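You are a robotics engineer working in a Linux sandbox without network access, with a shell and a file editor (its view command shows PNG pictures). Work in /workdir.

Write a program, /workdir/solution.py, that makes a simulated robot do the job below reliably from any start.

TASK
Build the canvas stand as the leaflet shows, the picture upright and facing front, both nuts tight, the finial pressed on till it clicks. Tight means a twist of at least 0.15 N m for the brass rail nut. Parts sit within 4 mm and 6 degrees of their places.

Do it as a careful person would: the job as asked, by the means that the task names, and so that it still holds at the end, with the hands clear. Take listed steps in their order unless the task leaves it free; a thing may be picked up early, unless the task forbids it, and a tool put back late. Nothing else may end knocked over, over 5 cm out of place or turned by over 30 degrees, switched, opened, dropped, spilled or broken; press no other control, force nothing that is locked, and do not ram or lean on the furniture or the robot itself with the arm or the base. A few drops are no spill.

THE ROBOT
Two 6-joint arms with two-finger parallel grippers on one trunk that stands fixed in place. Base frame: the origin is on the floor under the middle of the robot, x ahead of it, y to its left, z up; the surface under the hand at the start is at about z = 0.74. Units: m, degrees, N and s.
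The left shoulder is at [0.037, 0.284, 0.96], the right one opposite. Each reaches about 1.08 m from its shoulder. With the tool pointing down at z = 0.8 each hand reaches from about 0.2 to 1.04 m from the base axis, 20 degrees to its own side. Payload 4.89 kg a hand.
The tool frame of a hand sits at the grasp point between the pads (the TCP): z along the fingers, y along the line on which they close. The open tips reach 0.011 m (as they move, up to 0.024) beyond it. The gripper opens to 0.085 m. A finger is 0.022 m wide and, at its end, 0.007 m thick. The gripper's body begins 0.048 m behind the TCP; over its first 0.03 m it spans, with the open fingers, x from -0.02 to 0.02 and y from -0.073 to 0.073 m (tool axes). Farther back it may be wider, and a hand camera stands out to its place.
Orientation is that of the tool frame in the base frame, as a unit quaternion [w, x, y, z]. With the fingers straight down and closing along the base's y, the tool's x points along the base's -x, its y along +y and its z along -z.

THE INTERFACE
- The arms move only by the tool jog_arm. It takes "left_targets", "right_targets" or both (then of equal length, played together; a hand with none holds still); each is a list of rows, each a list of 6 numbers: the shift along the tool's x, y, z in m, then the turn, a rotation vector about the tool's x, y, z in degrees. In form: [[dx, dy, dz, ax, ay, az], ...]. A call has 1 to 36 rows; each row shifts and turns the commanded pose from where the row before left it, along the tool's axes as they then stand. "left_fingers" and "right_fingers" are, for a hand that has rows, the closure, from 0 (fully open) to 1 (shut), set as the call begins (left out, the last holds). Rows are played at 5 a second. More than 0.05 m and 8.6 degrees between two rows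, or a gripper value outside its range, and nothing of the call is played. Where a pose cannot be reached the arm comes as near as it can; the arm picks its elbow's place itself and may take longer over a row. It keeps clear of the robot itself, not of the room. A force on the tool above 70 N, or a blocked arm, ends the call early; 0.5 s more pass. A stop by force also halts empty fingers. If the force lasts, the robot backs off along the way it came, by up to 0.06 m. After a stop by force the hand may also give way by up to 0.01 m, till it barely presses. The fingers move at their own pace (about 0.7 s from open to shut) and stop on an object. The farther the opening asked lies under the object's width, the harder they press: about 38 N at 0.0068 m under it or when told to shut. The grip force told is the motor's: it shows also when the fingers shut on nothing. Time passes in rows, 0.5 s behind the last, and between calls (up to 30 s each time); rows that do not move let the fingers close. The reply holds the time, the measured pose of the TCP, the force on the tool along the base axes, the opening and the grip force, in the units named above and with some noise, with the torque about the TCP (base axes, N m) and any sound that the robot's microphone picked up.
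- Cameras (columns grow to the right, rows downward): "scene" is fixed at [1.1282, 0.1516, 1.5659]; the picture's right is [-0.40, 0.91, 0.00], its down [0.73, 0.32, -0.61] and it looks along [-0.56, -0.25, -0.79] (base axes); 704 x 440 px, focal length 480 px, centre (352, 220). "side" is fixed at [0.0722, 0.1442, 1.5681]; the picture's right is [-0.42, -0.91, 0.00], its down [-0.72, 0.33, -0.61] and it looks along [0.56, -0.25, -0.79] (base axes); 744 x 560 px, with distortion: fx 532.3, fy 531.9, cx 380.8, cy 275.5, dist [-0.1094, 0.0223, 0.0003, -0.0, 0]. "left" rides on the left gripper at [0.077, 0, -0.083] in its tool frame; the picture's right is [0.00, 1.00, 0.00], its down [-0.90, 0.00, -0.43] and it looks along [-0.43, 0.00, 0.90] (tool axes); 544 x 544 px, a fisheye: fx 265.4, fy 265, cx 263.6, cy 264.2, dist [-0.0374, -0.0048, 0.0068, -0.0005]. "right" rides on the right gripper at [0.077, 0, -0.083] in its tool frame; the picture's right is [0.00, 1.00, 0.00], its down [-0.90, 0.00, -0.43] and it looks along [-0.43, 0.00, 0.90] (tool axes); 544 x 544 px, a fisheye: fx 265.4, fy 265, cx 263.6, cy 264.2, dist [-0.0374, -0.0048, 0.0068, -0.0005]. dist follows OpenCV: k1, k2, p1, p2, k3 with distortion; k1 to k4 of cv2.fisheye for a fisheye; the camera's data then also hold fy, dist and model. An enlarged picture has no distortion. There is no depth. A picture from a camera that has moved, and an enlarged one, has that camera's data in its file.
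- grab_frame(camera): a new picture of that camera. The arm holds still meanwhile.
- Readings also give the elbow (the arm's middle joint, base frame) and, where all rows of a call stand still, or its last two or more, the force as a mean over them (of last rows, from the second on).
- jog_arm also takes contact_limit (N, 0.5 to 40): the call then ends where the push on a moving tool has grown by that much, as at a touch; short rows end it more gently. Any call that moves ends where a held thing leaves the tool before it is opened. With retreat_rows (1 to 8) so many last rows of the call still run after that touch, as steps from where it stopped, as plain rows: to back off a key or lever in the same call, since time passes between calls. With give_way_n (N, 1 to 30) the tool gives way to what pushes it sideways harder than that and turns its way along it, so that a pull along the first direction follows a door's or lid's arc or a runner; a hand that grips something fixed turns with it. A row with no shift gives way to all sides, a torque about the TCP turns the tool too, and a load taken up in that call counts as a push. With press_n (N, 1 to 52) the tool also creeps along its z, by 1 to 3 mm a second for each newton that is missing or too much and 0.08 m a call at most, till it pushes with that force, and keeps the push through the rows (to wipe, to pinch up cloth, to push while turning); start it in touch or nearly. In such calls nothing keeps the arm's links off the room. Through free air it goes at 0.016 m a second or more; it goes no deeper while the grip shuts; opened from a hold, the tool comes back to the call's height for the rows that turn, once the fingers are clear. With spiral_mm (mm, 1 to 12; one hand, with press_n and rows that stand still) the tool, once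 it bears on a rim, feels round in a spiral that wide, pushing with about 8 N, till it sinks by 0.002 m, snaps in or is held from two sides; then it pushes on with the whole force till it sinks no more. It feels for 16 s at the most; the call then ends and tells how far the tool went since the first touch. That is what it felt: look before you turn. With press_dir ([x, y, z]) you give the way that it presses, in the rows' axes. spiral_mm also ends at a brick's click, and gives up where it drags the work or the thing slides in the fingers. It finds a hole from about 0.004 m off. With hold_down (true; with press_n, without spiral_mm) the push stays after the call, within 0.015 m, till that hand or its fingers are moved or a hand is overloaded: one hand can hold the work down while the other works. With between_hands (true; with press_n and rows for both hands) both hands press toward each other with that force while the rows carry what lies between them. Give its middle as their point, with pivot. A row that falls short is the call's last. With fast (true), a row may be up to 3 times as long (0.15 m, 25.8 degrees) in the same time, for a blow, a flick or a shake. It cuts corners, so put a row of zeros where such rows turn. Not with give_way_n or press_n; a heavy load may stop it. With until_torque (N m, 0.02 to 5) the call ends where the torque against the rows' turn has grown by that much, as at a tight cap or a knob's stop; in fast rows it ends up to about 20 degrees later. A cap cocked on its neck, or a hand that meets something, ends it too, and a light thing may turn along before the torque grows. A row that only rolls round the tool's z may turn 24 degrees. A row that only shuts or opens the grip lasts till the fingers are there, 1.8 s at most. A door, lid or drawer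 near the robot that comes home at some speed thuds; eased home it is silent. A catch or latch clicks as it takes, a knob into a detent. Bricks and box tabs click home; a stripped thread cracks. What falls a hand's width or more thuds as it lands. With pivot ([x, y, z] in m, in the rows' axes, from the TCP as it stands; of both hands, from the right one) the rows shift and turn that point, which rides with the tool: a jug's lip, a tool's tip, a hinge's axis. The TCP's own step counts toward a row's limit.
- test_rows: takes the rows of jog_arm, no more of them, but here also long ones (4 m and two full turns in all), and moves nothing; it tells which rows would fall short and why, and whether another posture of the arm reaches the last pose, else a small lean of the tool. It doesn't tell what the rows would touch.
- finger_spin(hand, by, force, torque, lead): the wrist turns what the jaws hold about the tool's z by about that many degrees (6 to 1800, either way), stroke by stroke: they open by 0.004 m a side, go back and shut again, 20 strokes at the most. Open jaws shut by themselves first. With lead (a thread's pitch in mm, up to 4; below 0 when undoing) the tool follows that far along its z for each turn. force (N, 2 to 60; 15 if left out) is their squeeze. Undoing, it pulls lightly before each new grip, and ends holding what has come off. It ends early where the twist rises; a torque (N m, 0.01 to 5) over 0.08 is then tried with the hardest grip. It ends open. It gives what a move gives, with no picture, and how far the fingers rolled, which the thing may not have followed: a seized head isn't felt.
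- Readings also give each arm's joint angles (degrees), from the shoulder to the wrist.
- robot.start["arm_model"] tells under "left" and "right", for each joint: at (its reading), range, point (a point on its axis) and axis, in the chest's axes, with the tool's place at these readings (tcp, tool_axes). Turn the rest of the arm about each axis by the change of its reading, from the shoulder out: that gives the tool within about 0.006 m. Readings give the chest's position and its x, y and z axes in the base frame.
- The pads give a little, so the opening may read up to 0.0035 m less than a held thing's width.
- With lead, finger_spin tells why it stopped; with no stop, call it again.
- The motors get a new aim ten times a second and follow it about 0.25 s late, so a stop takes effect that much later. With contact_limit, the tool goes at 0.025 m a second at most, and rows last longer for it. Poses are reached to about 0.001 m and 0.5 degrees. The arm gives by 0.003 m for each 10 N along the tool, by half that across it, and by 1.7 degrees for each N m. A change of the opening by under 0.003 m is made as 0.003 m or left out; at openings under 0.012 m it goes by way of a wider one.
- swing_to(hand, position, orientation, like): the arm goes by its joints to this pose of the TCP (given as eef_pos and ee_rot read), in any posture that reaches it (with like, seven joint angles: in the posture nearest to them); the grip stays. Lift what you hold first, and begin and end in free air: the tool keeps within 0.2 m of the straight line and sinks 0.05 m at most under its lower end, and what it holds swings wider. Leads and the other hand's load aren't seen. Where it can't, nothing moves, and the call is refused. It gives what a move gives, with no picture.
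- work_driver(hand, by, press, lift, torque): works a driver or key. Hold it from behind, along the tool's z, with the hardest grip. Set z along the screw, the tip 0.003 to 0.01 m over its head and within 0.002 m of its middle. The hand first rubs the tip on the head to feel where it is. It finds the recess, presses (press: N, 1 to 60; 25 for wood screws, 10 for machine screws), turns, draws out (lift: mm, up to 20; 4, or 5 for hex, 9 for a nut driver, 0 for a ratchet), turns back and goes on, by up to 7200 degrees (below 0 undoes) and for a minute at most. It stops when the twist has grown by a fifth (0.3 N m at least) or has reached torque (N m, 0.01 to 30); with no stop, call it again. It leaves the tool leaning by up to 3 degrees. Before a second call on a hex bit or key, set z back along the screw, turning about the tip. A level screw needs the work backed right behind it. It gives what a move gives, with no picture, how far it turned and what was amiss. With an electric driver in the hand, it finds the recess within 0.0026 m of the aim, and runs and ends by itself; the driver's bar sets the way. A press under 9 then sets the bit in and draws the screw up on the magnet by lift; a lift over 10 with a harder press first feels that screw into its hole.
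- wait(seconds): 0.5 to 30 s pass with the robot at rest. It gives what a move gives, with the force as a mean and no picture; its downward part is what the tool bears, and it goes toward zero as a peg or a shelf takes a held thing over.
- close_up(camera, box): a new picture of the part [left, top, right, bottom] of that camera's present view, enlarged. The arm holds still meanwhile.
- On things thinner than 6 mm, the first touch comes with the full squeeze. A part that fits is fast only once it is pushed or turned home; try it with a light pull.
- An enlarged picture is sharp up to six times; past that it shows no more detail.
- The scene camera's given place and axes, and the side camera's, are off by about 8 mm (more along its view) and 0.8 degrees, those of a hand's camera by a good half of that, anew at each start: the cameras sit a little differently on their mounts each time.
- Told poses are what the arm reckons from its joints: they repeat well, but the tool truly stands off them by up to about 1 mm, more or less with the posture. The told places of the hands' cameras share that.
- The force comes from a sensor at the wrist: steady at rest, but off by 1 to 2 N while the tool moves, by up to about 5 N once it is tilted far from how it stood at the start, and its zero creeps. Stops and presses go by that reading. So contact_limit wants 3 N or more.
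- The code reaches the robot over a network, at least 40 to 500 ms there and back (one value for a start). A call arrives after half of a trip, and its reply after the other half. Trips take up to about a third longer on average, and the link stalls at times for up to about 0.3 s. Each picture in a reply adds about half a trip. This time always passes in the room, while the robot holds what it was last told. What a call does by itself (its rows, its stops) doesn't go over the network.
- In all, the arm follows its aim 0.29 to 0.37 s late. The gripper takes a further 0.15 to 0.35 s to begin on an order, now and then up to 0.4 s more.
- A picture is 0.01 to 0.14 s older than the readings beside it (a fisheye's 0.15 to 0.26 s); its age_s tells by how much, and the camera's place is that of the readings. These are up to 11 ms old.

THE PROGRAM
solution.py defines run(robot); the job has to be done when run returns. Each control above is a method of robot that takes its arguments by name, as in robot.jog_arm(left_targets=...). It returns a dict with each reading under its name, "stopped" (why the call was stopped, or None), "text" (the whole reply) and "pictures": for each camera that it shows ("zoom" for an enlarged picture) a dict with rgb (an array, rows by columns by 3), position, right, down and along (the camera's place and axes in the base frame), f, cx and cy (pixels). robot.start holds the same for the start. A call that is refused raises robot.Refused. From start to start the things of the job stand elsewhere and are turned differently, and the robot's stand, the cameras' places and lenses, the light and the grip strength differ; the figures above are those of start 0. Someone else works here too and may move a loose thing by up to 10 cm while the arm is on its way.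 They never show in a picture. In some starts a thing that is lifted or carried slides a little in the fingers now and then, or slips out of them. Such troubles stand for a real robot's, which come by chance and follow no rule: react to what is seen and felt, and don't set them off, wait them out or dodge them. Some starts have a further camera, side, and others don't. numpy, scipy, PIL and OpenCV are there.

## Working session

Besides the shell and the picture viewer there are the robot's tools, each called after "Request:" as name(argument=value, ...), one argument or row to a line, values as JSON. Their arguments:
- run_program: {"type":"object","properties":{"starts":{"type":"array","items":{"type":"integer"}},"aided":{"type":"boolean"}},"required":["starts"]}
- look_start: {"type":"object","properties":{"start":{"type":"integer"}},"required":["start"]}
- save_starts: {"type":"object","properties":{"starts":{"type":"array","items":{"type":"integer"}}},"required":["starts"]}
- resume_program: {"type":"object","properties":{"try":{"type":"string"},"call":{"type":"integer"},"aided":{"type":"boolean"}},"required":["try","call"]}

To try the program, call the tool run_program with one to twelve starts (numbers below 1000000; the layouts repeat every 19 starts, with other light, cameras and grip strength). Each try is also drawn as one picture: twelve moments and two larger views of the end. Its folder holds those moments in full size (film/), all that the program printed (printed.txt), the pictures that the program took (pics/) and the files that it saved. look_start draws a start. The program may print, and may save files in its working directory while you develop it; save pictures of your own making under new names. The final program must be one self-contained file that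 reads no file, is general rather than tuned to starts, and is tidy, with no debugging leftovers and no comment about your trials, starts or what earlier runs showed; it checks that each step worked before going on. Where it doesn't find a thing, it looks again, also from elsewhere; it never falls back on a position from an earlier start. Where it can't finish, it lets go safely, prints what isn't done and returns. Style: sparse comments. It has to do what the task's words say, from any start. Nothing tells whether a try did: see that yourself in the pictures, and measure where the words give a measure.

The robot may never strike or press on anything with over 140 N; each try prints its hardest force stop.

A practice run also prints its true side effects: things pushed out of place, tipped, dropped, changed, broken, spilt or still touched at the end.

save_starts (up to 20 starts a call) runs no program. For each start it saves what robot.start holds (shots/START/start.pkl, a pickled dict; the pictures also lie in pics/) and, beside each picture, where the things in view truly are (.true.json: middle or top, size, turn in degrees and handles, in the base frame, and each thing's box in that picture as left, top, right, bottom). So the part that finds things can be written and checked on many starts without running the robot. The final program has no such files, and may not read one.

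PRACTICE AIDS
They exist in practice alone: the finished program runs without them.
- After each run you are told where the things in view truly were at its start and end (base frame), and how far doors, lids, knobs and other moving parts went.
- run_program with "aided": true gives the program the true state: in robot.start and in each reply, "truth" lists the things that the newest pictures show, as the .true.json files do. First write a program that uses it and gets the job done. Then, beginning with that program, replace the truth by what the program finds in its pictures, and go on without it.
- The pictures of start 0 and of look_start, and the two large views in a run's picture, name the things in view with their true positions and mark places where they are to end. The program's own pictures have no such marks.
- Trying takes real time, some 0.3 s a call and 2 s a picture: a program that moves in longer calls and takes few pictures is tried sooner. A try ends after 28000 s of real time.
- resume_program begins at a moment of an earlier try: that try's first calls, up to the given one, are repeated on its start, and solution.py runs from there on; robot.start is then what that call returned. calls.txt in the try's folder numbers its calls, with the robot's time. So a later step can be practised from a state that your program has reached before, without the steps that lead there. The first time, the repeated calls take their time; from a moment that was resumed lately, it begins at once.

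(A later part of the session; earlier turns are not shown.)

```bash
cd /workdir; cat src/e_cell.py
```

```text
# The work place: what is known to be where, and how it is found

ROBOT = [box((-150, 180), (-600, 600), (0, 790)), rod((0, 0, 700), (0, 0, 1800), 70), box((-900, -260), (-2000, 2000), (0, 3000))]
LOOSE = ('ledge', 'mast', 'rail', 'upright', 'upright', 'clamp', 'pot', 'nut', 'nut', 'finial', 'peg', 'peg', 'canvas')
WORK_AREA = box((170, 1100), (-600, 500), (-1, 1))


def along(way):
    """The wish to look from that side."""
    return lambda ways, tools: 4 * (1 - ways @ unit(way))


class Cell:
    def __init__(self, robot):
        self.robot = robot
        self.arms = [Arm(self, 'left', 1), Arm(self, 'right', -1)]
        self.table, self.things, self.foot, self.mat = Body(shift(0, 0, 740)), [], None, WORK_AREA
        self.slack, self.snaps = [3, 3, 3, 0.5, 0.5, 0.5], 0
        self.clutter = [box((330, 1600), (-1200, 1200), (0, 280)), box((200, 1600), (-1200, 1200), (0, 195))]

    def call(self, tool, **arguments):
        try:
            reply = getattr(self.robot, tool)(**arguments)
        except self.robot.Refused as refusal:
            raise Trouble('the robot refused a call: %s' % refusal)
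        self.snaps += 'heard' in reply['text'] and 'snap' in reply['text']
        if tool != 'close_up':
            for arm in self.arms:
                arm.read(reply)
        return reply

    def other(self, arm):
        return self.arms[arm is self.arms[0]]

    def top(self, sink=0):
        return box((-2000, 2000), (-2000, 2000), (-500, -sink), self.table.T)

    def standing(self, *skip):
        return (ROBOT + [s.at(self.table.T) for s in self.clutter]
                + [s for t in self.things if t not in skip for s in t.solids()])

    @contextmanager
    def supposing(self, things):
        kept, self.things = self.things, things
        try:
            yield
        finally:
            self.things = kept

    def without(self, thing):
        return self.supposing([t for t in self.things if t is not thing])

    def obstacles(self, *skip):
        return [self.top()] + self.standing(*skip)

    def look(self, *targets):
        """A picture for each pair of an arm and points."""
        tools, views = {arm: Body(arm.T) for arm in self.arms}, []
        for arm, points in targets:
            picture = self.call('close_up', camera=arm.name, box=arm.window(points))['pictures']['zoom']
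            views.append(View(arm, picture, tools, arm.solids()[7:-2] + self.other(arm).solids()))
            arm.trim, arm.T = arm.trim @ inv(arm.T) @ tools[arm].T, tools[arm].T
        return views

    def vantage(self, arms, points, ranges, wish, ignore=(), beside=(), aim=14):
        """The arm and the posture from which a camera sees the points best.

        wish prices the directions and tool poses; beside lists postures of the other arm, which else is at rest.
        """
        az, el, roll, far = np.array(list(itertools.product(
            range(0, 360, 20), (10, 22, 35, 50, 65, 78, 89), range(0, 360, 30), ranges))).T
        ahead = about(2, az) @ about(1, -90 - el)
        ways, cameras = -ahead[:, :, 2], np.tile(SAME, (len(az), 1, 1))
        cameras[:, :3, :3] = ahead @ about(2, roll) @ turn(-aim, 0, 0)[:3, :3]
        cameras[:, :3, 3] = points.mean(0) + far[:, None] * ways
        screens = [s for t in self.things if t not in ignore for s in t.solids()]
        found = []
        for arm in arms:
            tools = cameras @ inv(arm.lens.T)
            q, other = arm.solve(tools), self.other(arm)
            postures = list(beside) or [other.rest]
            cost = wish(ways, tools) + arm.effort(q) + np.abs(q - arm.q).max(1) / 150 + np.abs(far / ranges[0] - 1)
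            order = np.argsort(cost)[:min(np.isfinite(cost).sum(), 1200)]
            balls, solids, here = arm.outline(), self.obstacles() + [s for p in postures for s in other.bulk(p)], []
            hiding = screens + other.solids(postures[0])
            for batch in np.array_split(order, len(order) // 60 + 1):
                for i in batch[arm.room(q[batch], balls, solids) > 24]:
                    if not here or cost[i] < min(here)[0]:
                        here.append((cost[i] + 4 * hidden(cameras[i, :3, 3], points, hiding, 1).mean(), i))
                if here and cost[batch[-1]] >= min(here)[0]:
                    break
            found += [(c, arm, q[i]) for c, i in sorted(here)[:1]]
        if not found:
            raise Trouble('no place to look from')
        return min(found, key=lambda f: f[0])[1:]

    def make_way(self, arm, postures):
        """Sends the other arm to rest if it is near any of the arm's postures."""
        other = self.other(arm)
        if arm.room(postures, arm.outline(), other.bulk()).min() < 20:
            other.travel(other.rest)

    def go(self, arm, q, settle=2):
        """Moves the arm, after sending one or both to rest if there is no way otherwise."""
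        for parked in ([], [self.other(arm)], [arm, self.other(arm)]):
            try:
                for idle in parked:
                    idle.travel(idle.rest)
                self.make_way(arm, q)
                return arm.travel(q, settle)
            except NoWay:
                if len(parked) == 2:
                    raise

    def inspect(self, points, ranges, wish=along(Z), arms=None, **options):
        arm, q = self.vantage(arms or [a for a in self.arms if not a.held], points, ranges, wish, **options)
        self.go(arm, q, 3)
        return self.look((arm, points))[0]

    def locate(self, shape, views, area, known, tumbled=False, pitch=4):
        """The best match for a part in the views, as a thing with its score."""
        spots, solids = grid(area.at(self.table.T), pitch), [s for t in known for s in t.solids()]
        layers = [(spots, [t for t in known if not t.seat and t.shape.name != 'leaflet'])]
        if tumbled and shape.radius < 45 and any(t.seat for t in known):
            layers.append((spots[self.foot.solids()[0].distance(spots) < 5], [t for t in known if t.seat]))
        for view in views:
            view.prepare(known)
        rated, results = [], []
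        for places, things in layers:
            relief = Relief(things, self.table.T[2, 3])
            for rest in shape.rests[:None if tumbled else 1]:
                rated += search(views, shape, rest, places, relief, tumbled, pitch)
        for _, pose in sorted(rated, key=lambda r: -r[0]):
            if clearance(solids, carry(pose, shape.balls[None, :, :3]), shape.balls[:, 3])[0] < -2 * pitch:
                continue
            thing = Thing(shape, inv(self.table.T) @ pose, self.table)
            near = [v for v in views if v.inside(v.project(thing.middle), -shape.radius / 2)]
            slack = [Knob(v.tools[v.arm], self.slack, start=v.told) for v in near]
            free = propped if thing.perched else lying
            if thing.perched:
                thing.T = spot(near, free(thing), 2)
            score = fit(near, [thing], [free(thing)] + slack, known, pitch * np.array([1.2, 0.8, 0.5, 0.3, 0.25]))[thing]
            if 0.35 < score.share < 0.7 and shape.name in LOOSE:
                score = refit(near, [free(thing, 1.5)] + slack, known)
            if thing.perched:
                thing.settle()
            for knob in slack:
                knob.body.T = knob.start
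            results.append((thing, score))
            if len(results) >= 16 or len(results) >= 5 + 3 * tumbled and any(plain(s) for _, s in results):
                break
        return max(results, key=lambda r: r[1].share + 1.5 * min(r[1].worst, 0.4) - 0.04 * r[0].perched,
                   default=(None, Score(0, 0, 0)))

    def find_landmarks(self):
        for x, y in ((620, -60), (500, -250), (750, -200), (500, 200), (800, 200)):
            view = self.inspect(patch(np.array([x, y, 740]), 400), (640, 580, 700), aim=18)
            foot, score = self.locate(SHAPES['foot'], [view], WORK_AREA, [], pitch=6)
            if score.share < 0.55:
                continue
            view = self.inspect(patch(foot.middle, 620), (640, 580, 700), aim=18)
            near = box((-300, 300), (-300, 300), (-1, 1), shift(*foot.T[:3, 3]))
            leaflet, score = self.locate(SHAPES['leaflet'], [view], near, [foot], pitch=8)
            if score.share > 0.45 and score.worst > 0.3 and score.count > 90:
                self.foot, self.things = foot, [foot, leaflet]
                self.clutter[0] = box((-230, 300), (110, 350), (0, 270), leaflet.T)
                return view
        raise Trouble('the foot and the leaflet were not found')

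    def calibrate(self):
        """Finds how the hand cameras sit, and the table's height, from views of the foot."""
        foot, views, knobs = self.foot, [], []
        points = carry(foot.pose, foot.shape.corners)
        for arm in self.arms:
            before = []
            for height in (1, 1, 0.7, 0.7, 0.7):
                def wish(ways, tools):
                    alike = [np.exp(((tools[:, :3, :3] * T[:3, :3]).sum((1, 2)) - 3) / 1.2) for T in before]
                    return 6 * np.abs(ways[:, 2] - height) + 4 * sum(alike)

                view = self.inspect(points, (330, 400, 470), wish, [arm], ignore=[foot])
                before.append(arm.T)
                knob = Knob(view.tools[arm], [6, 6, 6, 0.5, 0.5, 0.5])
                view.prepare([])
                seen = foot.parent.pose @ spot([view], Knob(foot, [8, 8, 0, 0, 0, 0.7]))
                view.tools[arm].T = foot.pose @ inv(seen) @ view.tools[arm].T
                if fit([view], [foot], [knob], self.things, (6, 4, 3, 2, 1.3, 1))[foot].share > 0.5:
                    views.append(view)
                    knobs.append(knob)
            if sum(v.arm is arm for v in views) < 3:
                raise Trouble('the %s camera could not be calibrated' % arm.name)
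        self.slack = np.array([0.5, 0.5, 0.5, 0.06, 0.06, 0.06])
        for knob in knobs:
            knob.sigma = self.slack
        knobs += [Knob(arm.lens, [4, 4, 4, 0.5, 0.5, 0.5]) for arm in self.arms]
        knobs += [Knob(self.table, [0, 0, 3, 0, 0, 0]), lying(foot, 10, 0, 0)]
        fit(views, [foot], knobs, self.things, (2, 2, 1.5, 1, 1, 0.9))

    def find_mat(self, view):
        """The stretch before the leaflet that shows enough of the mat's blue."""
        T, xs, ys = self.things[1].T, np.arange(-600, 601, 5), np.arange(-96, -600, -5)
        gain = view.sample(view.blue(), carry(self.table.T @ T, np.stack(np.meshgrid(xs, ys, [0]), -1)[:, :, 0])) - 0.25
        depth = gain[:, np.abs(xs) < 300].sum(1).cumsum().argmax()
        x0, x1 = (5 * s * gain[:depth, len(xs) // 2::s].sum(0).cumsum().argmax() for s in (-1, 1))
        self.mat = box((x0, x1), (ys[depth], ys[0]), (-1, 1), T)

    def missing(self):
        names = list(LOOSE)
        for thing in self.things:
            if thing.shape.name in names:
                names.remove(thing.shape.name)
        return names

    def confirm(self, thing, views, tumbled):
        """Locates a find anew, with a near look from another side."""
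        ways = np.array([unit(v.camera[:3, 3] - thing.middle) for v in views])
        with self.supposing(self.things + [thing]):
            near = self.inspect(np.r_[carry(thing.pose, thing.shape.corners), ball(thing.middle, 35)],
                                140 + thing.shape.radius * np.array([1.5, 2.2, 3]),
                                lambda new, _: 3 * (new @ ways.T).max(1) + 4 * np.abs(new[:, 2] - 0.7), ignore=[thing])
        return self.locate(thing.shape, views + [near], box((-24, 24), (-24, 24), (-1, 1), shift(*thing.middle[:2], 0)),
                           self.things, tumbled)

    def gather(self, views, area, tumbled=False):
        """Adds the missing parts that the views show."""
        failed = set()
        for name in self.missing():
            if name in failed:
                continue
            thing, score = self.locate(SHAPES[name], views, area, self.things, tumbled)
            whole = thing and any(v.inside(v.project(carry(thing.pose, thing.shape.corners))).all() for v in views)
            if score.share > 0.42 and (tumbled or not whole or not plain(score)):
                thing, score = self.confirm(thing, views, tumbled)
            if plain(score):
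                self.things.append(thing)
                if name == 'canvas' and not any(t.shape.name == 'block' for t in self.things):
                    self.things.append(Thing(SHAPES['block'], thing.T @ shift(0, 0, -8), self.table))
            else:
                failed.add(name)

    def sweep(self, tumbled=False, earlier=()):
        """Looks over the whole mat for the missing parts: from above, more widely, and then from the sides."""
        area = Solid(self.mat.T, self.mat.half + [70, 70, 0], False)
        for way, half, count in ((Z, 225, 4), (heading(90, 70), 420, 3), (heading(90, 55), 280, 4), (heading(180, 60), 360, 4)):
            if self.missing():
                views = [self.inspect(patch(carry(self.table.T @ area.T, (x, 0, 0)), half), (470, 420, 530), along(way), aim=18)
                         for x in np.linspace(-1, 1, count) * (area.half[0] - 170)]
                self.gather(views, area, tumbled or way is not Z)
                if earlier:
                    self.gather(earlier, area)

    def survey(self):
        for arm in self.arms:
            arm.nudge(max(1130 - arm.T[2, 3], 0) * Z, 45)
        overview = self.find_landmarks()
        self.calibrate()
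        leaflet = self.things[1]
        fit([overview], [leaflet], [lying(leaflet)], self.things, (12, 8, 5, 3, 2))
        self.find_mat(overview)
        self.sweep(earlier=[overview])
        if self.missing():
            raise Trouble('no %s was found' % self.missing()[0])
        self.fence()

    def fence(self):
        """Off the mat there may be other work: low near it, and tall farther out."""
        T, reach = self.mat.T, self.mat.half + [60, 30, 0]
        parts = [carry(inv(self.table.T @ T) @ t.pose, t.shape.corners) for t in self.things if t.shape.name in LOOSE]
        points = np.concatenate([[reach, -reach]] + [p + s * np.array([45, 25, 0]) for p in parts for s in (1, -1)])
        (x0, _, _), (x1, y, _) = points.min(0), points.max(0)
        self.clutter[1:] = [box((x0 - 600, x0), (-900, 900), (0, 70), T), box((x1, x1 + 600), (-900, 900), (0, 70), T),
                            box((-900, 900), (y, y + 900), (0, 110), T), box((x0 - 900, x0 - 130), (-900, 900), (0, 270), T)]
```

```bash
cd /workdir; cat src/f_plan.py
```

```text
# Where the parts belong, and how the hands can get them there

HOVER, LIFT, RAKE_GAP, SKEWS = 22, 55, 30, (0, 8, -8, 13, -13, 18, -18)
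Move = namedtuple('Move', 'cost arm part grip spin skew stop stroke', defaults=[np.inf, None, None, None, SAME, 0, None, None])


def skewed(tools, widths, skew):
    """The tool poses leant sideways, which reaches farther; the fingers square the part as they shut."""
    tips = tools[:, :3, 3] + 22 * tools[:, :3, 2]
    R = twist(np.c_[0 * tips, skew * np.cross(Z, tools[:, :3, 1])])
    return moved(R @ moved(tools, -tips), tips + np.outer(widths / 2 + 11, Z) * abs(np.radians(skew)))


class Seat:
    """A part's place on the foot.

    The part goes in along way, in its own axes, and meets a rim at each of the distances from home in rims.
    anchors pairs the seats that guide it with points at which they do; play is how it may sit, as for a knob.
    It is pushed with touch (N) on its way in, and with push at the end; let go, it sinks and tips forward by sag.
    """

    def __init__(self, foot, name, nominal, rims, anchors=(), way=-Z, play=(1, 1, 1, 1.5, 1.5, 1.5), touch=6, push=10, sag=(0, 0)):
        self.foot, self.shape, self.nominal, self.rims, self.anchors = foot, SHAPES[name], nominal, rims, anchors
        self.way, self.play, self.touch, self.push, self.part = way, np.array(play, float), touch, push, None
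        self.sag = twist((0, 0, -sag[0], sag[1], 0, 0))
        half = {'ledge': SPAN, 'rail': SPAN, 'canvas': 55}.get(name, 0)
        self.tips = [(x, 0, 37 * (name == 'peg')) for x in {-half, half}]

    @property
    def pose(self):
        nominal = self.foot.pose @ self.nominal
        rows, misses = [0.01 * np.eye(6)], [np.zeros(6)]
        for guide, point in self.anchors:
            stray = inv(nominal) @ guide.part.pose @ inv(guide.nominal) @ self.nominal if guide else SAME
            rows.append(np.c_[np.eye(3), np.radians(np.cross(np.eye(3), point)).T])
            misses.append(carry(stray, point) - point)
        return nominal @ twist(np.linalg.lstsq(np.concatenate(rows), np.concatenate(misses), rcond=None)[0])

    @property
    def inward(self):
        return self.pose[:3, :3] @ self.way

    def before(self, distance):
        return moved(self.pose, -distance * self.inward)

    @property
    def hover(self):
        """Where the part waits to be measured. The canvas keeps off the rail that it will lean on."""
        return self.before(self.rims[0] + HOVER) @ shift(0, -18 * (self.shape.name == 'canvas'), 0)

    def distance(self, part):
        return (self.pose[:3, 3] - part.pose[:3, 3]) @ self.inward

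    def suits(self, grip):
        """What is screwed or pressed on has to be held straight from above."""
        return self.shape.name not in ('nut', 'finial') or grip.T[2, 2] < -0.99

    def knob(self, part, scale=1):
        return Knob(part, scale * self.play, start=inv(part.parent.pose) @ self.pose @ self.sag)

    def holds(self, part, reach=2.6):
        """Whether the part is home. Only the canvas is free to stand aside; the others are guided once they are in."""
        v = offset(self.pose @ self.sag, part.pose)
        aside = reach if self.shape.name == 'canvas' else 6
        return abs(v[2]) < reach and np.abs(v[:2]).max() < aside and norm(v[3:5 + bool(self.shape.spins)]) < 5.5


def leaflet_steps(foot):
    """The seats in the leaflet's order."""
    def level(x, y, z):
        return BEAM @ shift(x, y, z - MORTISE)

    def guided(guide, *heights, x=0):
        return [(guide, (x + dx, 0, z)) for z in heights for dx in (-5, 5)]

    sides, standing = (-SPAN, SPAN), (0.25, 0.25, 0.6, 0.6, 0.6, 0.6)
    uprights = [Seat(foot, 'upright', level(x, 0, 0), [MORTISE], play=standing) for x in sides]
    pegs = [Seat(foot, 'peg', u.nominal @ frame((0, -25, PEG_LEVEL), Y, Z), [19], guided(u, 18, 32), Z,
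                 (0.4, 0.4, 1, 1.5, 1.5, 0), 3, 3) for u in uprights]
    ledge, rail = (Seat(foot, name, level(0, 0, z), rims, [a for u, x in zip(uprights, sides) for a in guided(u, 0, rims[-1], x=x)],
                        touch=touch, push=touch, sag=sag) for name, z, rims, touch, sag in (
        ('ledge', LEDGE_LEVEL, [150, 125], 4, (0.4, 3)), ('rail', RAIL_LEVEL, [25], 6, (-0.3, 0))))
    nuts = [Seat(foot, 'nut', level(x, 0, RAIL_LEVEL + 14), [11], guided(u, -50, 11), play=(0.4, 0.4, 1, 1, 1, 0), touch=4, push=4)
            for u, x in zip(uprights, sides)]
    mast = Seat(foot, 'mast', level(0, 0, 0), [RAIL_LEVEL + 14, LEDGE_LEVEL + 16, MORTISE],
                guided(None, MORTISE) + guided(rail, RAIL_LEVEL + 7), play=standing, push=15)
    canvas = Seat(foot, 'canvas', level(0, -22.8, LEDGE_LEVEL + 16), [8], guided(ledge, 0) + guided(rail, 116),
                  play=(2, 2, 1, 1.5, 1, 1.5), touch=4, push=3)
    clamp = Seat(foot, 'clamp', level(0, 0, CLAMP_LEVEL), [42, 32], guided(mast, 0, 32), touch=4, push=3, sag=(2.2, -0.8))
    pot = Seat(foot, 'pot', shift(0, -56.1, PLATE), [8], play=(1.5, 1.5, 1, 1, 1, 0), touch=4, push=3)
    finial = Seat(foot, 'finial', level(0, 0, MAST_LEVEL), [10], guided(mast, -50, 10), play=(0.4, 0.4, 1, 1.5, 1.5, 0), push=22)
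    return uprights + pegs + [ledge, rail] + nuts + [mast, canvas, clamp, pot, finial]


class Planner(Cell):
    def access(self, arm, part, tools, widths, out, reach):
        """The cost of each tool pose on the part: open fingers come along the tool, shut ones go along out."""
        stops = [(moved(tools, d * out), 0) for d in np.linspace(0, reach, 2 + int(reach // 30))]
        stops += [(backed(tools, d), OPENING) for d in (0, 20, 45, 70)]
        q = arm.solve(np.array([T for T, _ in stops])).reshape(len(stops), -1, 6)
        cost = np.where(np.abs(q - q[0]).max((0, 2)) < 60, arm.effort(q).max(0), np.inf)
        other, gaps = self.other(arm), np.full(len(tools), 30.0)
        solids = self.standing(part) + other.bulk(other.rest)[:7]
        for width in set(widths):
            balls = gripper_balls(width)
            lowest = (tools[:, 2, :3] @ balls[:, :3].T - balls[:, 3]).min(1) + tools[:, 2, 3] - self.table.T[2, 3]
            cost[(widths == width) & (lowest < 0)] = np.inf
            for k, (_, extra) in enumerate(stops):
                alive = np.flatnonzero((widths == width) & np.isfinite(cost) & (gaps > 1))
                if len(alive):
                    gaps[alive] = np.minimum(gaps[alive], arm.room(q[k, alive], gripper_balls(width + extra), solids + [self.top(12)]))
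        return np.where(gaps > 1, cost + 3 / np.maximum(gaps, 1), np.inf)

    def grip_costs(self, arm, part, poses, grips, out=Z, reach=LIFT):
        """A row of costs for each of the part's poses."""
        tools = (np.array(poses)[:, None] @ np.array([g.T for g in grips])).reshape(-1, 4, 4)
        widths = np.tile([g.width for g in grips], len(poses))
        _, first, back = np.unique(np.c_[tools.reshape(-1, 16), widths].round(2) + 0.0, True, True, axis=0)
        return self.access(arm, part, tools[first], widths[first], out, reach)[back].reshape(len(poses), -1)

    def skew_costs(self, arm, part, pose):
        """The costs of the grips on a lying part, a row for each skew; both fingers have to get at its sides."""
        widths, rows = np.array([g.width for g in part.shape.grips]), []
        for skew in SKEWS:
            tools, bite = skewed(pose @ np.array([g.T for g in part.shape.grips]), widths, skew), np.zeros(len(widths))
            for side in (1, -1) * bool(skew):
                tips = [np.einsum('nij,nj->ni', tools[:, :3], [(x, side * (w / 2 - 1), 23.5, 1) for w in widths]) for x in (-9, 9)]
                bite[np.min([s.distance(p) for s in part.solids(pose) for p in tips], 0) > 0] = np.inf
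            rows.append(self.access(arm, part, tools, widths, Z, LIFT) + abs(skew) / 3 + bite)
        return np.array(rows)

    def cheapest(self, part, poses, elsewhere):
        """For each pose, the cheapest grip there, counting each arm's costs for the grips elsewhere."""
        best, grips, spins = [Move()] * len(poses), part.shape.grips, part.shape.turns
        for arm, extra in elsewhere.items():
            usable = np.flatnonzero(np.isfinite(extra))
            if len(usable) and len(poses):
                costs = self.grip_costs(arm, part, [T @ s for T in poses for s in spins], [grips[i] for i in usable])
                for n, table in enumerate(costs.reshape(len(poses), len(spins), -1) + extra[usable]):
                    k, i = np.unravel_index(table.argmin(), table.shape)
                    if table[k, i] < best[n].cost:
                        best[n] = Move(table[k, i], arm, part, grips[usable[i]], spins[k])
        return best

    def berth(self, part, poses, barred=()):
        """For each pose of the part, its gap to other things, and how far it sticks out beyond the mat."""
        points = part.shape.balls[:, :3] @ poses[:, :3, :3].transpose(0, 2, 1) + poses[:, None, :3, 3]
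        mat = Solid(self.table.T @ self.mat.T, self.mat.half + [0, 0, 500], False)
        return clearance([*self.standing(part), *barred], points, part.shape.balls[:, 3], 50), mat.distance(points).max(1)

    def stops(self, part, rank, seed, barred):
        """Poses of that rank in which the part can be laid down on the mat, the roomiest first."""
        rests, rng, count = [r for r, k in zip(part.shape.rests, part.shape.ranks) if k == rank], np.random.default_rng(seed), 3000
        places = grid(Solid(self.table.T @ self.mat.T, self.mat.half - [20, 20, 0], False), 15)
        poses = moved(twist(np.pad(rng.uniform(0, 360, (count, 1)), ((0, 0), (5, 0)))) @ rng.choice(rests, count),
                      rng.choice(places, count) * [1, 1, 0] + self.table.T[:3, 3])
        gaps, beyond = self.berth(part, poses, barred)
        gaps = np.minimum(gaps, 15 - beyond)
        poses = poses[gaps > 8][np.argsort(-(gaps + rng.uniform(0, 15, count))[gaps > 8])]
        return np.r_[poses[:200], some(poses[200:], 400)]

    def by_stop(self, part, prices, ends, seed, barred=()):
        """The best move to a stop from where the part gets to its seat, or is nearer to lying the right way up."""
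        grips, best, rank = part.shape.grips, Move(), part.shape.rank(part.pose[2, :3])
        starts = {arm: self.skew_costs(arm, part, part.pose) for arm in self.arms}
        firsts = {arm: starts[arm].min(0) + 0.3 * prices[arm] for arm in self.arms}
        for goal in range(max(rank - 1, 0), rank + 1):
            onward = {arm: np.where([g.rank < goal for g in grips], prices[arm], ends[arm]) for arm in self.arms}
            stops = self.stops(part, goal, seed, barred)
            for n in range(0, len(stops), 20):
                if not np.isfinite(list(firsts.values())).any() or best.arm and (n >= 60 or best.cost < 10 * goal + 5):
                    break
                pairs = [(on, stop) for on, stop in zip(self.cheapest(part, stops[n:n + 20], onward), stops[n:]) if on.arm]
                for (on, stop), there in zip(pairs, self.cheapest(part, [stop for _, stop in pairs], firsts)):
                    if there.cost + on.cost + 2 + 10 * goal < best.cost:
                        column = [g is there.grip for g in grips].index(True)
                        best = Move(there.cost + on.cost + 2 + 10 * goal, there.arm, part, there.grip, SAME,
                                    SKEWS[starts[there.arm][:, column].argmin()], stop @ there.spin)
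        return best

    def slides(self, part, seed):
        """Free shifts over the mat to where a grip gets at the part, the best first."""
        rng, found = np.random.default_rng(seed), []
        for azimuth, distance in itertools.product(range(0, 360, 20), (25, 50, 85, 130, 170)):
            poses = np.array([moved(part.pose, d * heading(azimuth)) for d in np.linspace(0, distance, 18)])
            gaps, beyond = self.berth(part, poses)
            if gaps.min() > min(gaps[0] - 1, 5) and beyond[-1] < max(beyond[0], 10):
                cost = min(self.skew_costs(arm, part, poses[-1]).min() for arm in self.arms)
                found.append((cost + distance / 50 + rng.uniform(0, min(seed, 3)), azimuth, distance))
        return [(azimuth, distance) for cost, azimuth, distance in sorted(found) if np.isfinite(cost)]

    def by_drag(self, part, seed):
        """A move that drags the part, with shut fingers on its top."""
        length = part.pose[:3, np.argmax(np.ptp(part.shape.corners, axis=0))]
        spots = part.middle + np.outer((0, 0.4, -0.4), length) * np.ptp(carry(part.pose, part.shape.corners) @ length) / 2
        tools = np.array([frame(part.surface(spot, Z) + 11 * bool(tilt) * heading(a, tilt), heading(a, tilt - 90), side * heading(a + 90))
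                          for spot in spots for tilt in (0, 30, 50) for a in range(0, 360, 30) for side in (1, -1)])
        tools = backed(tools, fingertip(0))
        for azimuth, distance in self.slides(part, seed):
            for arm in self.arms:
                costs = self.access(arm, part, tools, np.zeros(len(tools)), heading(azimuth), distance)
                if np.isfinite(costs).any():
                    tool = tools[np.argmin(costs + np.linspace(0, 2, len(tools)))]
                    return Move(0, arm, part, Grip(inv(part.pose) @ tool, 0, 0), stop=moved(part.pose, distance * heading(azimuth)))
        return Move()

    def by_rake(self, part, seed):
        """A move that picks up the mast, draws the part nearer with its tip, and lays it down again."""
        mast = next((t for t in self.things if t.shape.name == 'mast' and t.parent is self.table and t is not part), None)
        with self.without(mast):
            slides = self.slides(part, seed) if mast else []
        for azimuth, distance in slides[:8]:
            way, grips = heading(azimuth), mast.shape.grips
            tip = np.r_[(part.surface(part.middle, -way) - RAKE_GAP * way)[:2], self.table.T[2, 3] + 6]
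            starts = np.array([backed(frame(tip, -heading(azimuth + a, slope), Z) @ turn(0, 0, roll), MAST_LEVEL + 10)
                               for a in (0, 20, -20) for slope in (45, 35, 28) for roll in (0, 180)])
            with self.without(part):
                sweep = [moved(starts, d * way) for d in np.linspace(0, distance + RAKE_GAP, 4)]
                blocked = np.where(np.min([self.berth(mast, poses)[0] for poses in sweep], 0) > 5, 0.1 * np.arange(len(starts)), np.inf)
                costs = {arm: np.max([self.grip_costs(arm, mast, poses, grips) for poses in sweep], 0) + blocked[:, None] for arm in self.arms}
            barred = [Solid(s.T, s.half + 50, s.round) for s in part.solids(moved(part.pose, distance * way))]
            move = self.by_stop(mast, {arm: costs[arm].min(0) for arm in self.arms}, dict.fromkeys(self.arms, 0), seed, barred)
            if move.arm:
                start = starts[costs[move.arm][:, [g is move.grip for g in grips].index(True)].argmin()]
                return move._replace(stroke=(part, start, way, distance))
        return Move()

    def plan(self, seat, parts, shunned, seed):
        """The next move toward the seat: straight there, by way of a stop, or one that makes the part easier to get at."""
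        grips, reach = seat.shape.grips, seat.rims[0] + HOVER
        prices = {arm: np.array([g.cost + 2 * shunned.count((arm, id(g))) for g in grips]) for arm in self.arms}
        ends = {arm: np.where([seat.suits(g) for g in grips], prices[arm], np.inf)
                + self.grip_costs(arm, None, [seat.pose], grips, -seat.inward, reach)[0] for arm in self.arms}
        if not np.isfinite(list(ends.values())).any():
            raise Trouble('no hand gets to the place of the %s' % seat.shape.name)
        moves = [self.cheapest(part, [part.pose], ends)[0] for part in parts]
        if not any(m.cost < 4 for m in moves):
            moves += [self.by_stop(part, prices, ends, seed) for part in parts]
        for resort in (self.by_drag, self.by_rake):
            if not any(m.arm for m in moves):
                moves += [resort(part, seed) for part in parts]
        if not any(m.arm for m in moves):
            raise Trouble('no grip gets the %s to its place' % seat.shape.name)
        return min(moves, key=lambda m: m.cost)
```

```bash
cd /workdir; sed -n 1,250p src/g_job.py
```

```text
# The job

FIRM, SLIDING = (0.8, 0.5, 0.8, 0.3, 1, 0.3), (3, 0.6, 3, 0.4, 3, 0.4)
HOPS = [(0, 0), (0, 0), (0, 0.7), (0, -0.7), (1, 0), (-1, 0), (0, 1.4), (0, -1.4), (0, 0)]
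NUT_TORQUE = 0.25


def picture(view, canvas):
    """Whether the view shows the canvas's painted face, and whether its sky is at the canvas's top."""
    T = canvas.chain(view.tools)[-1][1]
    y = 8 * np.sign(carry(inv(T), view.camera[:3, 3])[1])
    points = carry(T, [[(x, y, z) for x in range(-56, 57, 8)] for z in (12, 24, 60, 120, 156, 168)])
    r, g, b = np.moveaxis(view.sample(view.rgb, points, np.nan), -1, 0)
    total = r + g + b + 20
    return np.nanmedian((r + b - 2 * g) / total) > 0.12, np.nanmedian(((b - g) / total)[4:]) > np.nanmedian(((b - g) / total)[:2])


class Handler(Planner):
    """Picks loose parts up and lays them down."""

    def sight(self, arm, part):
        """Corrects a part's pose from the arm's camera."""
        views = self.look((arm, np.r_[carry(part.pose, part.shape.corners), ball(part.middle, 25)]))
        knob = lying(part, 4) if part.parent is self.table else Knob(part, [2, 2, 2, 2, 2, 2 * bool(part.shape.spins)])
        if not sure(refit(views, [knob], self.things)):
            views[0].prepare([t for t in self.things if t is not part])
            if not plain(refit(views, [knob], self.things, [spot(views, knob, 4)])):
                raise Missing('the %s is not where it was' % part.shape.name)

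    def reach_for(self, move, opening):
        """Brings the fingers close to the part, and gives the tool pose for the grip."""
        arm, part = move.arm, move.part

        def tool():
            return skewed((part.pose @ move.spin @ move.grip.T)[None], np.array([move.grip.width]), move.skew)[0]

        arm.fingers(opening)
        self.go(arm, arm.solve(backed(tool(), 70))[0])
        self.sight(arm, part)
        self.make_way(arm, arm.solve(tool()))
        try:
            if arm.line(backed(tool(), 28), 5, 1, contact_limit=8):
                raise Missing('the fingers met something above the %s' % part.shape.name)
            self.sight(arm, part)
        except Missing:
            arm.line(backed(tool(), 70), 12)
            raise
        return tool()

    def grasp(self, move):
        arm, part, grip = move.arm, move.part, move.grip
        tool = self.reach_for(move, grip.width + OPENING)
        arm.line(backed(tool, -3 * bool(move.skew)), 4 - 2 * bool(move.skew), contact_limit=5)
        if offset(arm.T, tool)[2] < 3:
            arm.fingers(grip.width - 7)
        if not -3.6 < arm.width - grip.width < 2.5 + abs(move.skew) / 5 or arm.squeeze < 8:
            arm.fingers(grip.width + OPENING)
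            arm.line(backed(tool, 70), 12)
            raise Missing('the fingers did not get the %s' % part.shape.name)
        arm.held, arm.grasp, arm.source = part, grip, part.pose @ move.spin
        part.T, part.parent = inv(grip.T), arm

    def drag(self, move):
        arm, part = move.arm, move.part
        way = (move.stop - part.pose)[:3, 3]
        tool = self.reach_for(move, 0)
        arm.line(moved(tool, 8 * Z), 5, contact_limit=8)
        arm.nudge(-14 * Z, 2, contact_limit=4)
        arm.nudge(way, 4, press_n=10, press_dir=(-arm.T[2, :3]).tolist())
        part.put(moved(part.pose, (arm.T - tool)[:3, 3] * [1, 1, 0]), self.table)
        arm.line(backed(moved(arm.T, 10 * Z), 50), 12, 1)
        arm.fingers(40)
        self.sight(arm, part)

    def rake(self, arm, part, start, way, distance):
        mast = arm.held
        self.go(arm, arm.solve(moved(start, LIFT * Z) @ inv(mast.T))[0])
        self.in_hand(arm, self.look((arm, carry(mast.pose, mast.shape.corners))))
        self.make_way(arm, arm.solve(moved(start, distance * way) @ inv(mast.T)))
        arm.line(start @ inv(mast.T), 5, contact_limit=3.5)
        before = arm.T
        arm.nudge((distance + RAKE_GAP / 2) * way, 5, contact_limit=8)
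        part.put(moved(part.pose, max((arm.T - before)[:3, 3] @ way - RAKE_GAP / 2, 0) * way), self.table)
        arm.nudge(LIFT * Z - 10 * way, 12)

    def in_hand(self, arm, views, knobs=()):
        """Corrects the held part's pose, and gives its knob. A slide is believed only where it fits plainly better."""
        part = arm.held
        firm, sliding = (Knob(part, sigma, inv(part.T) @ shift(0, 0, 10)) for sigma in (FIRM, SLIDING))
        share, kept = fit(views, [part], [firm, *knobs], self.things)[part].share, part.T
        score = refit(views, [sliding, *knobs], self.things) if share < 0.85 else None
        if score and sure(score) and score.share > share + 0.1:
            return Knob(part, FIRM, firm.pivot)
        part.T = kept if share > 0.4 else firm.start
        return firm

    def release(self, arm, parent):
        part, arm.held = arm.held, None
        part.put(part.pose, parent)
        self.withdraw(arm)

    def withdraw(self, arm):
        arm.fingers(arm.grasp.width + OPENING)
        arm.line(backed(arm.T, 70), 12, 1)

    def set_down(self, arm, pose):
        part = arm.held

        def tool(height):
            return moved(pose, height * Z) @ inv(part.T)

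        self.go(arm, arm.solve(tool(LIFT))[0])
        self.in_hand(arm, self.look((arm, carry(part.pose, part.shape.corners))))
        if not arm.line(tool(10), 5, contact_limit=5):
            arm.line(tool(-6), 1, contact_limit=3.5)
        self.release(arm, self.table)
        part.put(moved(pose, (part.middle - carry(pose, part.shape.middle)) * [1, 1, 0]), self.table)
        part.settle()

    def refind(self, part):
        """Looks for a part that was moved or has fallen: round where it was, and then all over the mat."""
        centre = np.r_[part.middle[:2], self.table.T[2, 3]]
        points, side = patch(centre, 130 + part.shape.radius), unit((centre - self.things[1].middle) * [1, 1, 0] + 150 * Z)
        views = [self.inspect(points, (380, 330, 450), along(way), aim=18) for way in (Z + side, Z)]
        self.things = [t for t in self.things if t is not part]
        for thing in [t for t in self.things if t.shape.name in LOOSE and t.parent is self.table]:
            before = thing.T
            if sum(len(v.visible(thing, self.things)) for v in views) > 50:
                if fit(views, [thing], [lying(thing, 3)], self.things)[thing].share < 0.35:
                    self.things.remove(thing)
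            thing.T = before
        self.gather(views, box((-140, 140), (-140, 140), (-1, 1), shift(*centre[:2], 0)), True)
        self.sweep(True)
        self.fence()


class Job(Handler):
    def __init__(self, robot):
        super().__init__(robot)
        self.seats, self.watcher = [], None

    def stand(self):
        return [self.foot] + [s.part for s in self.seats if s.part]

    def second_camera(self, views):
        """The knobs for how far the arms disagree."""
        return [Knob(v.tools[v.arm], 2 * self.slack, start=v.told) for v in views if v.arm is not views[0].arm]

    def observe(self, views, knob, guides=(), play=2):
        """Corrects the poses of the knob's part, the foot and the guiding seats' parts; tells whether the stand was seen."""
        fitted = {s: s.knob(s.part) for s in self.seats if s.part}
        knobs = [knob, lying(self.foot, play, 1, 0.2), *fitted.values(), *self.second_camera(views)]
        before = {k.body: k.body.T for k in knobs}
        scores = fit(views, [knob.body] + self.stand(), knobs, self.things)
        steady = any(sure(scores[t]) for t in self.stand())
        for seat, k in fitted.items():
            k.limit(1.7)
            if seat not in guides:
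                seat.part.T = before[seat.part]
        if not steady:
            for body, T in before.items():
                body.T = T
        return steady

    def mouth(self, seat, rim, radius):
        """Points round the place where the part meets the rim."""
        return np.concatenate([ball(p, radius) for p in carry(seat.before(rim), seat.tips)])

    def post_watcher(self, arm, seat):
        """Brings the idle arm's camera to where it sees the first rim from another side."""
        rim, inward, edges = seat.rims[0], seat.inward, seat.shape.edges[:, :3]
        near = edges[norm(edges[:, None] - seat.tips, axis=2).min(1) < 22][:12]
        points = np.r_[self.mouth(seat, rim, 22), carry(seat.before(rim + 4), near)]
        tools = [seat.before(d) @ inv(arm.held.T) for d in (rim + 4, rim + HOVER, rim / 2, 0)]
        own = unit(carry(tools[0], MOUNT[:3, 3]) - points.mean(0))

        def wish(ways, _):
            return 3 * (ways @ own) ** 2 + 4 * np.abs(ways @ inward + 0.4)

        watcher, far = self.other(arm), 170 + np.ptp(points, axis=0).max() * 0.6
        rolled = [tools[0] @ turn(0, 0, a) for a in range(30, 360, 30) if seat.shape.name == 'nut']
        postures = np.r_[arm.solve(tools + rolled + [backed(tools[-1], 70)]), [arm.q]]
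        postures = postures[np.isfinite(postures).all(1)]
        try:
            watcher.travel(self.vantage([watcher], points, (far, 1.3 * far, 1.7 * far), wish, [arm.held], postures)[1])
            self.watcher = watcher
        except Trouble:
            self.watcher = None
            self.make_way(arm, postures)

    def measure(self, arm, seat, rim, radius=40):
        part, points = arm.held, self.mouth(seat, rim, radius)
        views = self.look((arm, np.r_[points, carry(part.pose, part.shape.corners)]), *[(self.watcher, points)] * bool(self.watcher))
        knob = self.in_hand(arm, views, self.second_camera(views))
        return self.observe(views, knob, [guide for guide, _ in seat.anchors], radius / 25)

    def approach(self, arm, seat):
        """Brings the held part up to the seat's first rim."""
        part, rim = arm.held, seat.rims[0]
        self.go(arm, arm.solve(seat.hover @ inv(part.T))[0])
        self.post_watcher(arm, seat)
        arm.line(seat.hover @ inv(part.T))
        if not self.measure(arm, seat, rim, 80):
            raise Trouble('the stand is not where it was')
        tools, widths = (seat.pose @ inv(part.T))[None], np.array([arm.grasp.width])
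        slid = norm(offset(inv(part.T), arm.grasp.T)) > 4
        if slid and not np.isfinite(self.access(arm, part, tools, widths, -seat.inward, rim + 12)[0]):
            raise Trouble('the %s has slid too far in the fingers' % part.shape.name)
        arm.line(seat.before(rim + 12) @ inv(part.T), 5, 1, contact_limit=seat.touch + 3)
        self.measure(arm, seat, rim)

    def thread(self, arm, seat, rim):
        """Gets the held part past the rim."""
        part = arm.held

        def tool(distance, hop):
            return seat.before(distance) @ shift(*hop, 0) @ inv(part.T)

        for hop in HOPS:
            arm.line(tool(rim + 4, hop), 3, 1, contact_limit=seat.touch + 3)
            self.measure(arm, seat, rim)
            if seat.distance(part) < rim + 9:
                arm.line(tool(rim + 2, hop), 2)
                arm.nudge((seat.distance(part) - max(rim - 6, 0)) * seat.inward, 1, contact_limit=seat.touch)
                if seat.distance(part) < rim - 3:
                    return
            arm.nudge(-7 * seat.inward)
        raise Trouble('the %s does not go in' % part.shape.name)

    def press(self, arm, seat, force):
        arm.nudge((seat.distance(arm.held) + 5 + force / 1.8) * seat.inward, 2, contact_limit=force)

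    def push_home(self, arm, seat):
        part = arm.held
        for more in (0, 2, 4):
            self.press(arm, seat, seat.push + more)
            self.measure(arm, seat, 0)
            aside = abs(offset(seat.pose, part.pose)[0])
            if seat.holds(part) and (seat.shape.name != 'canvas' or aside < 1.2):
                return
            arm.nudge(-5 * seat.inward)
            if seat.distance(part) > seat.rims[-1] + 2:
                self.thread(arm, seat, min(seat.rims, key=lambda rim: abs(rim + 5 - seat.distance(part))))
            else:
                arm.line(seat.before(seat.distance(part)) @ inv(part.T), 1, 1, contact_limit=seat.touch + 3)
        self.press(arm, seat, seat.push)

    def screw(self, arm, seat):
        """Turns the held nut down its stud till it is tight."""
        self.watcher, nut, arm.held = None, arm.held, None
```

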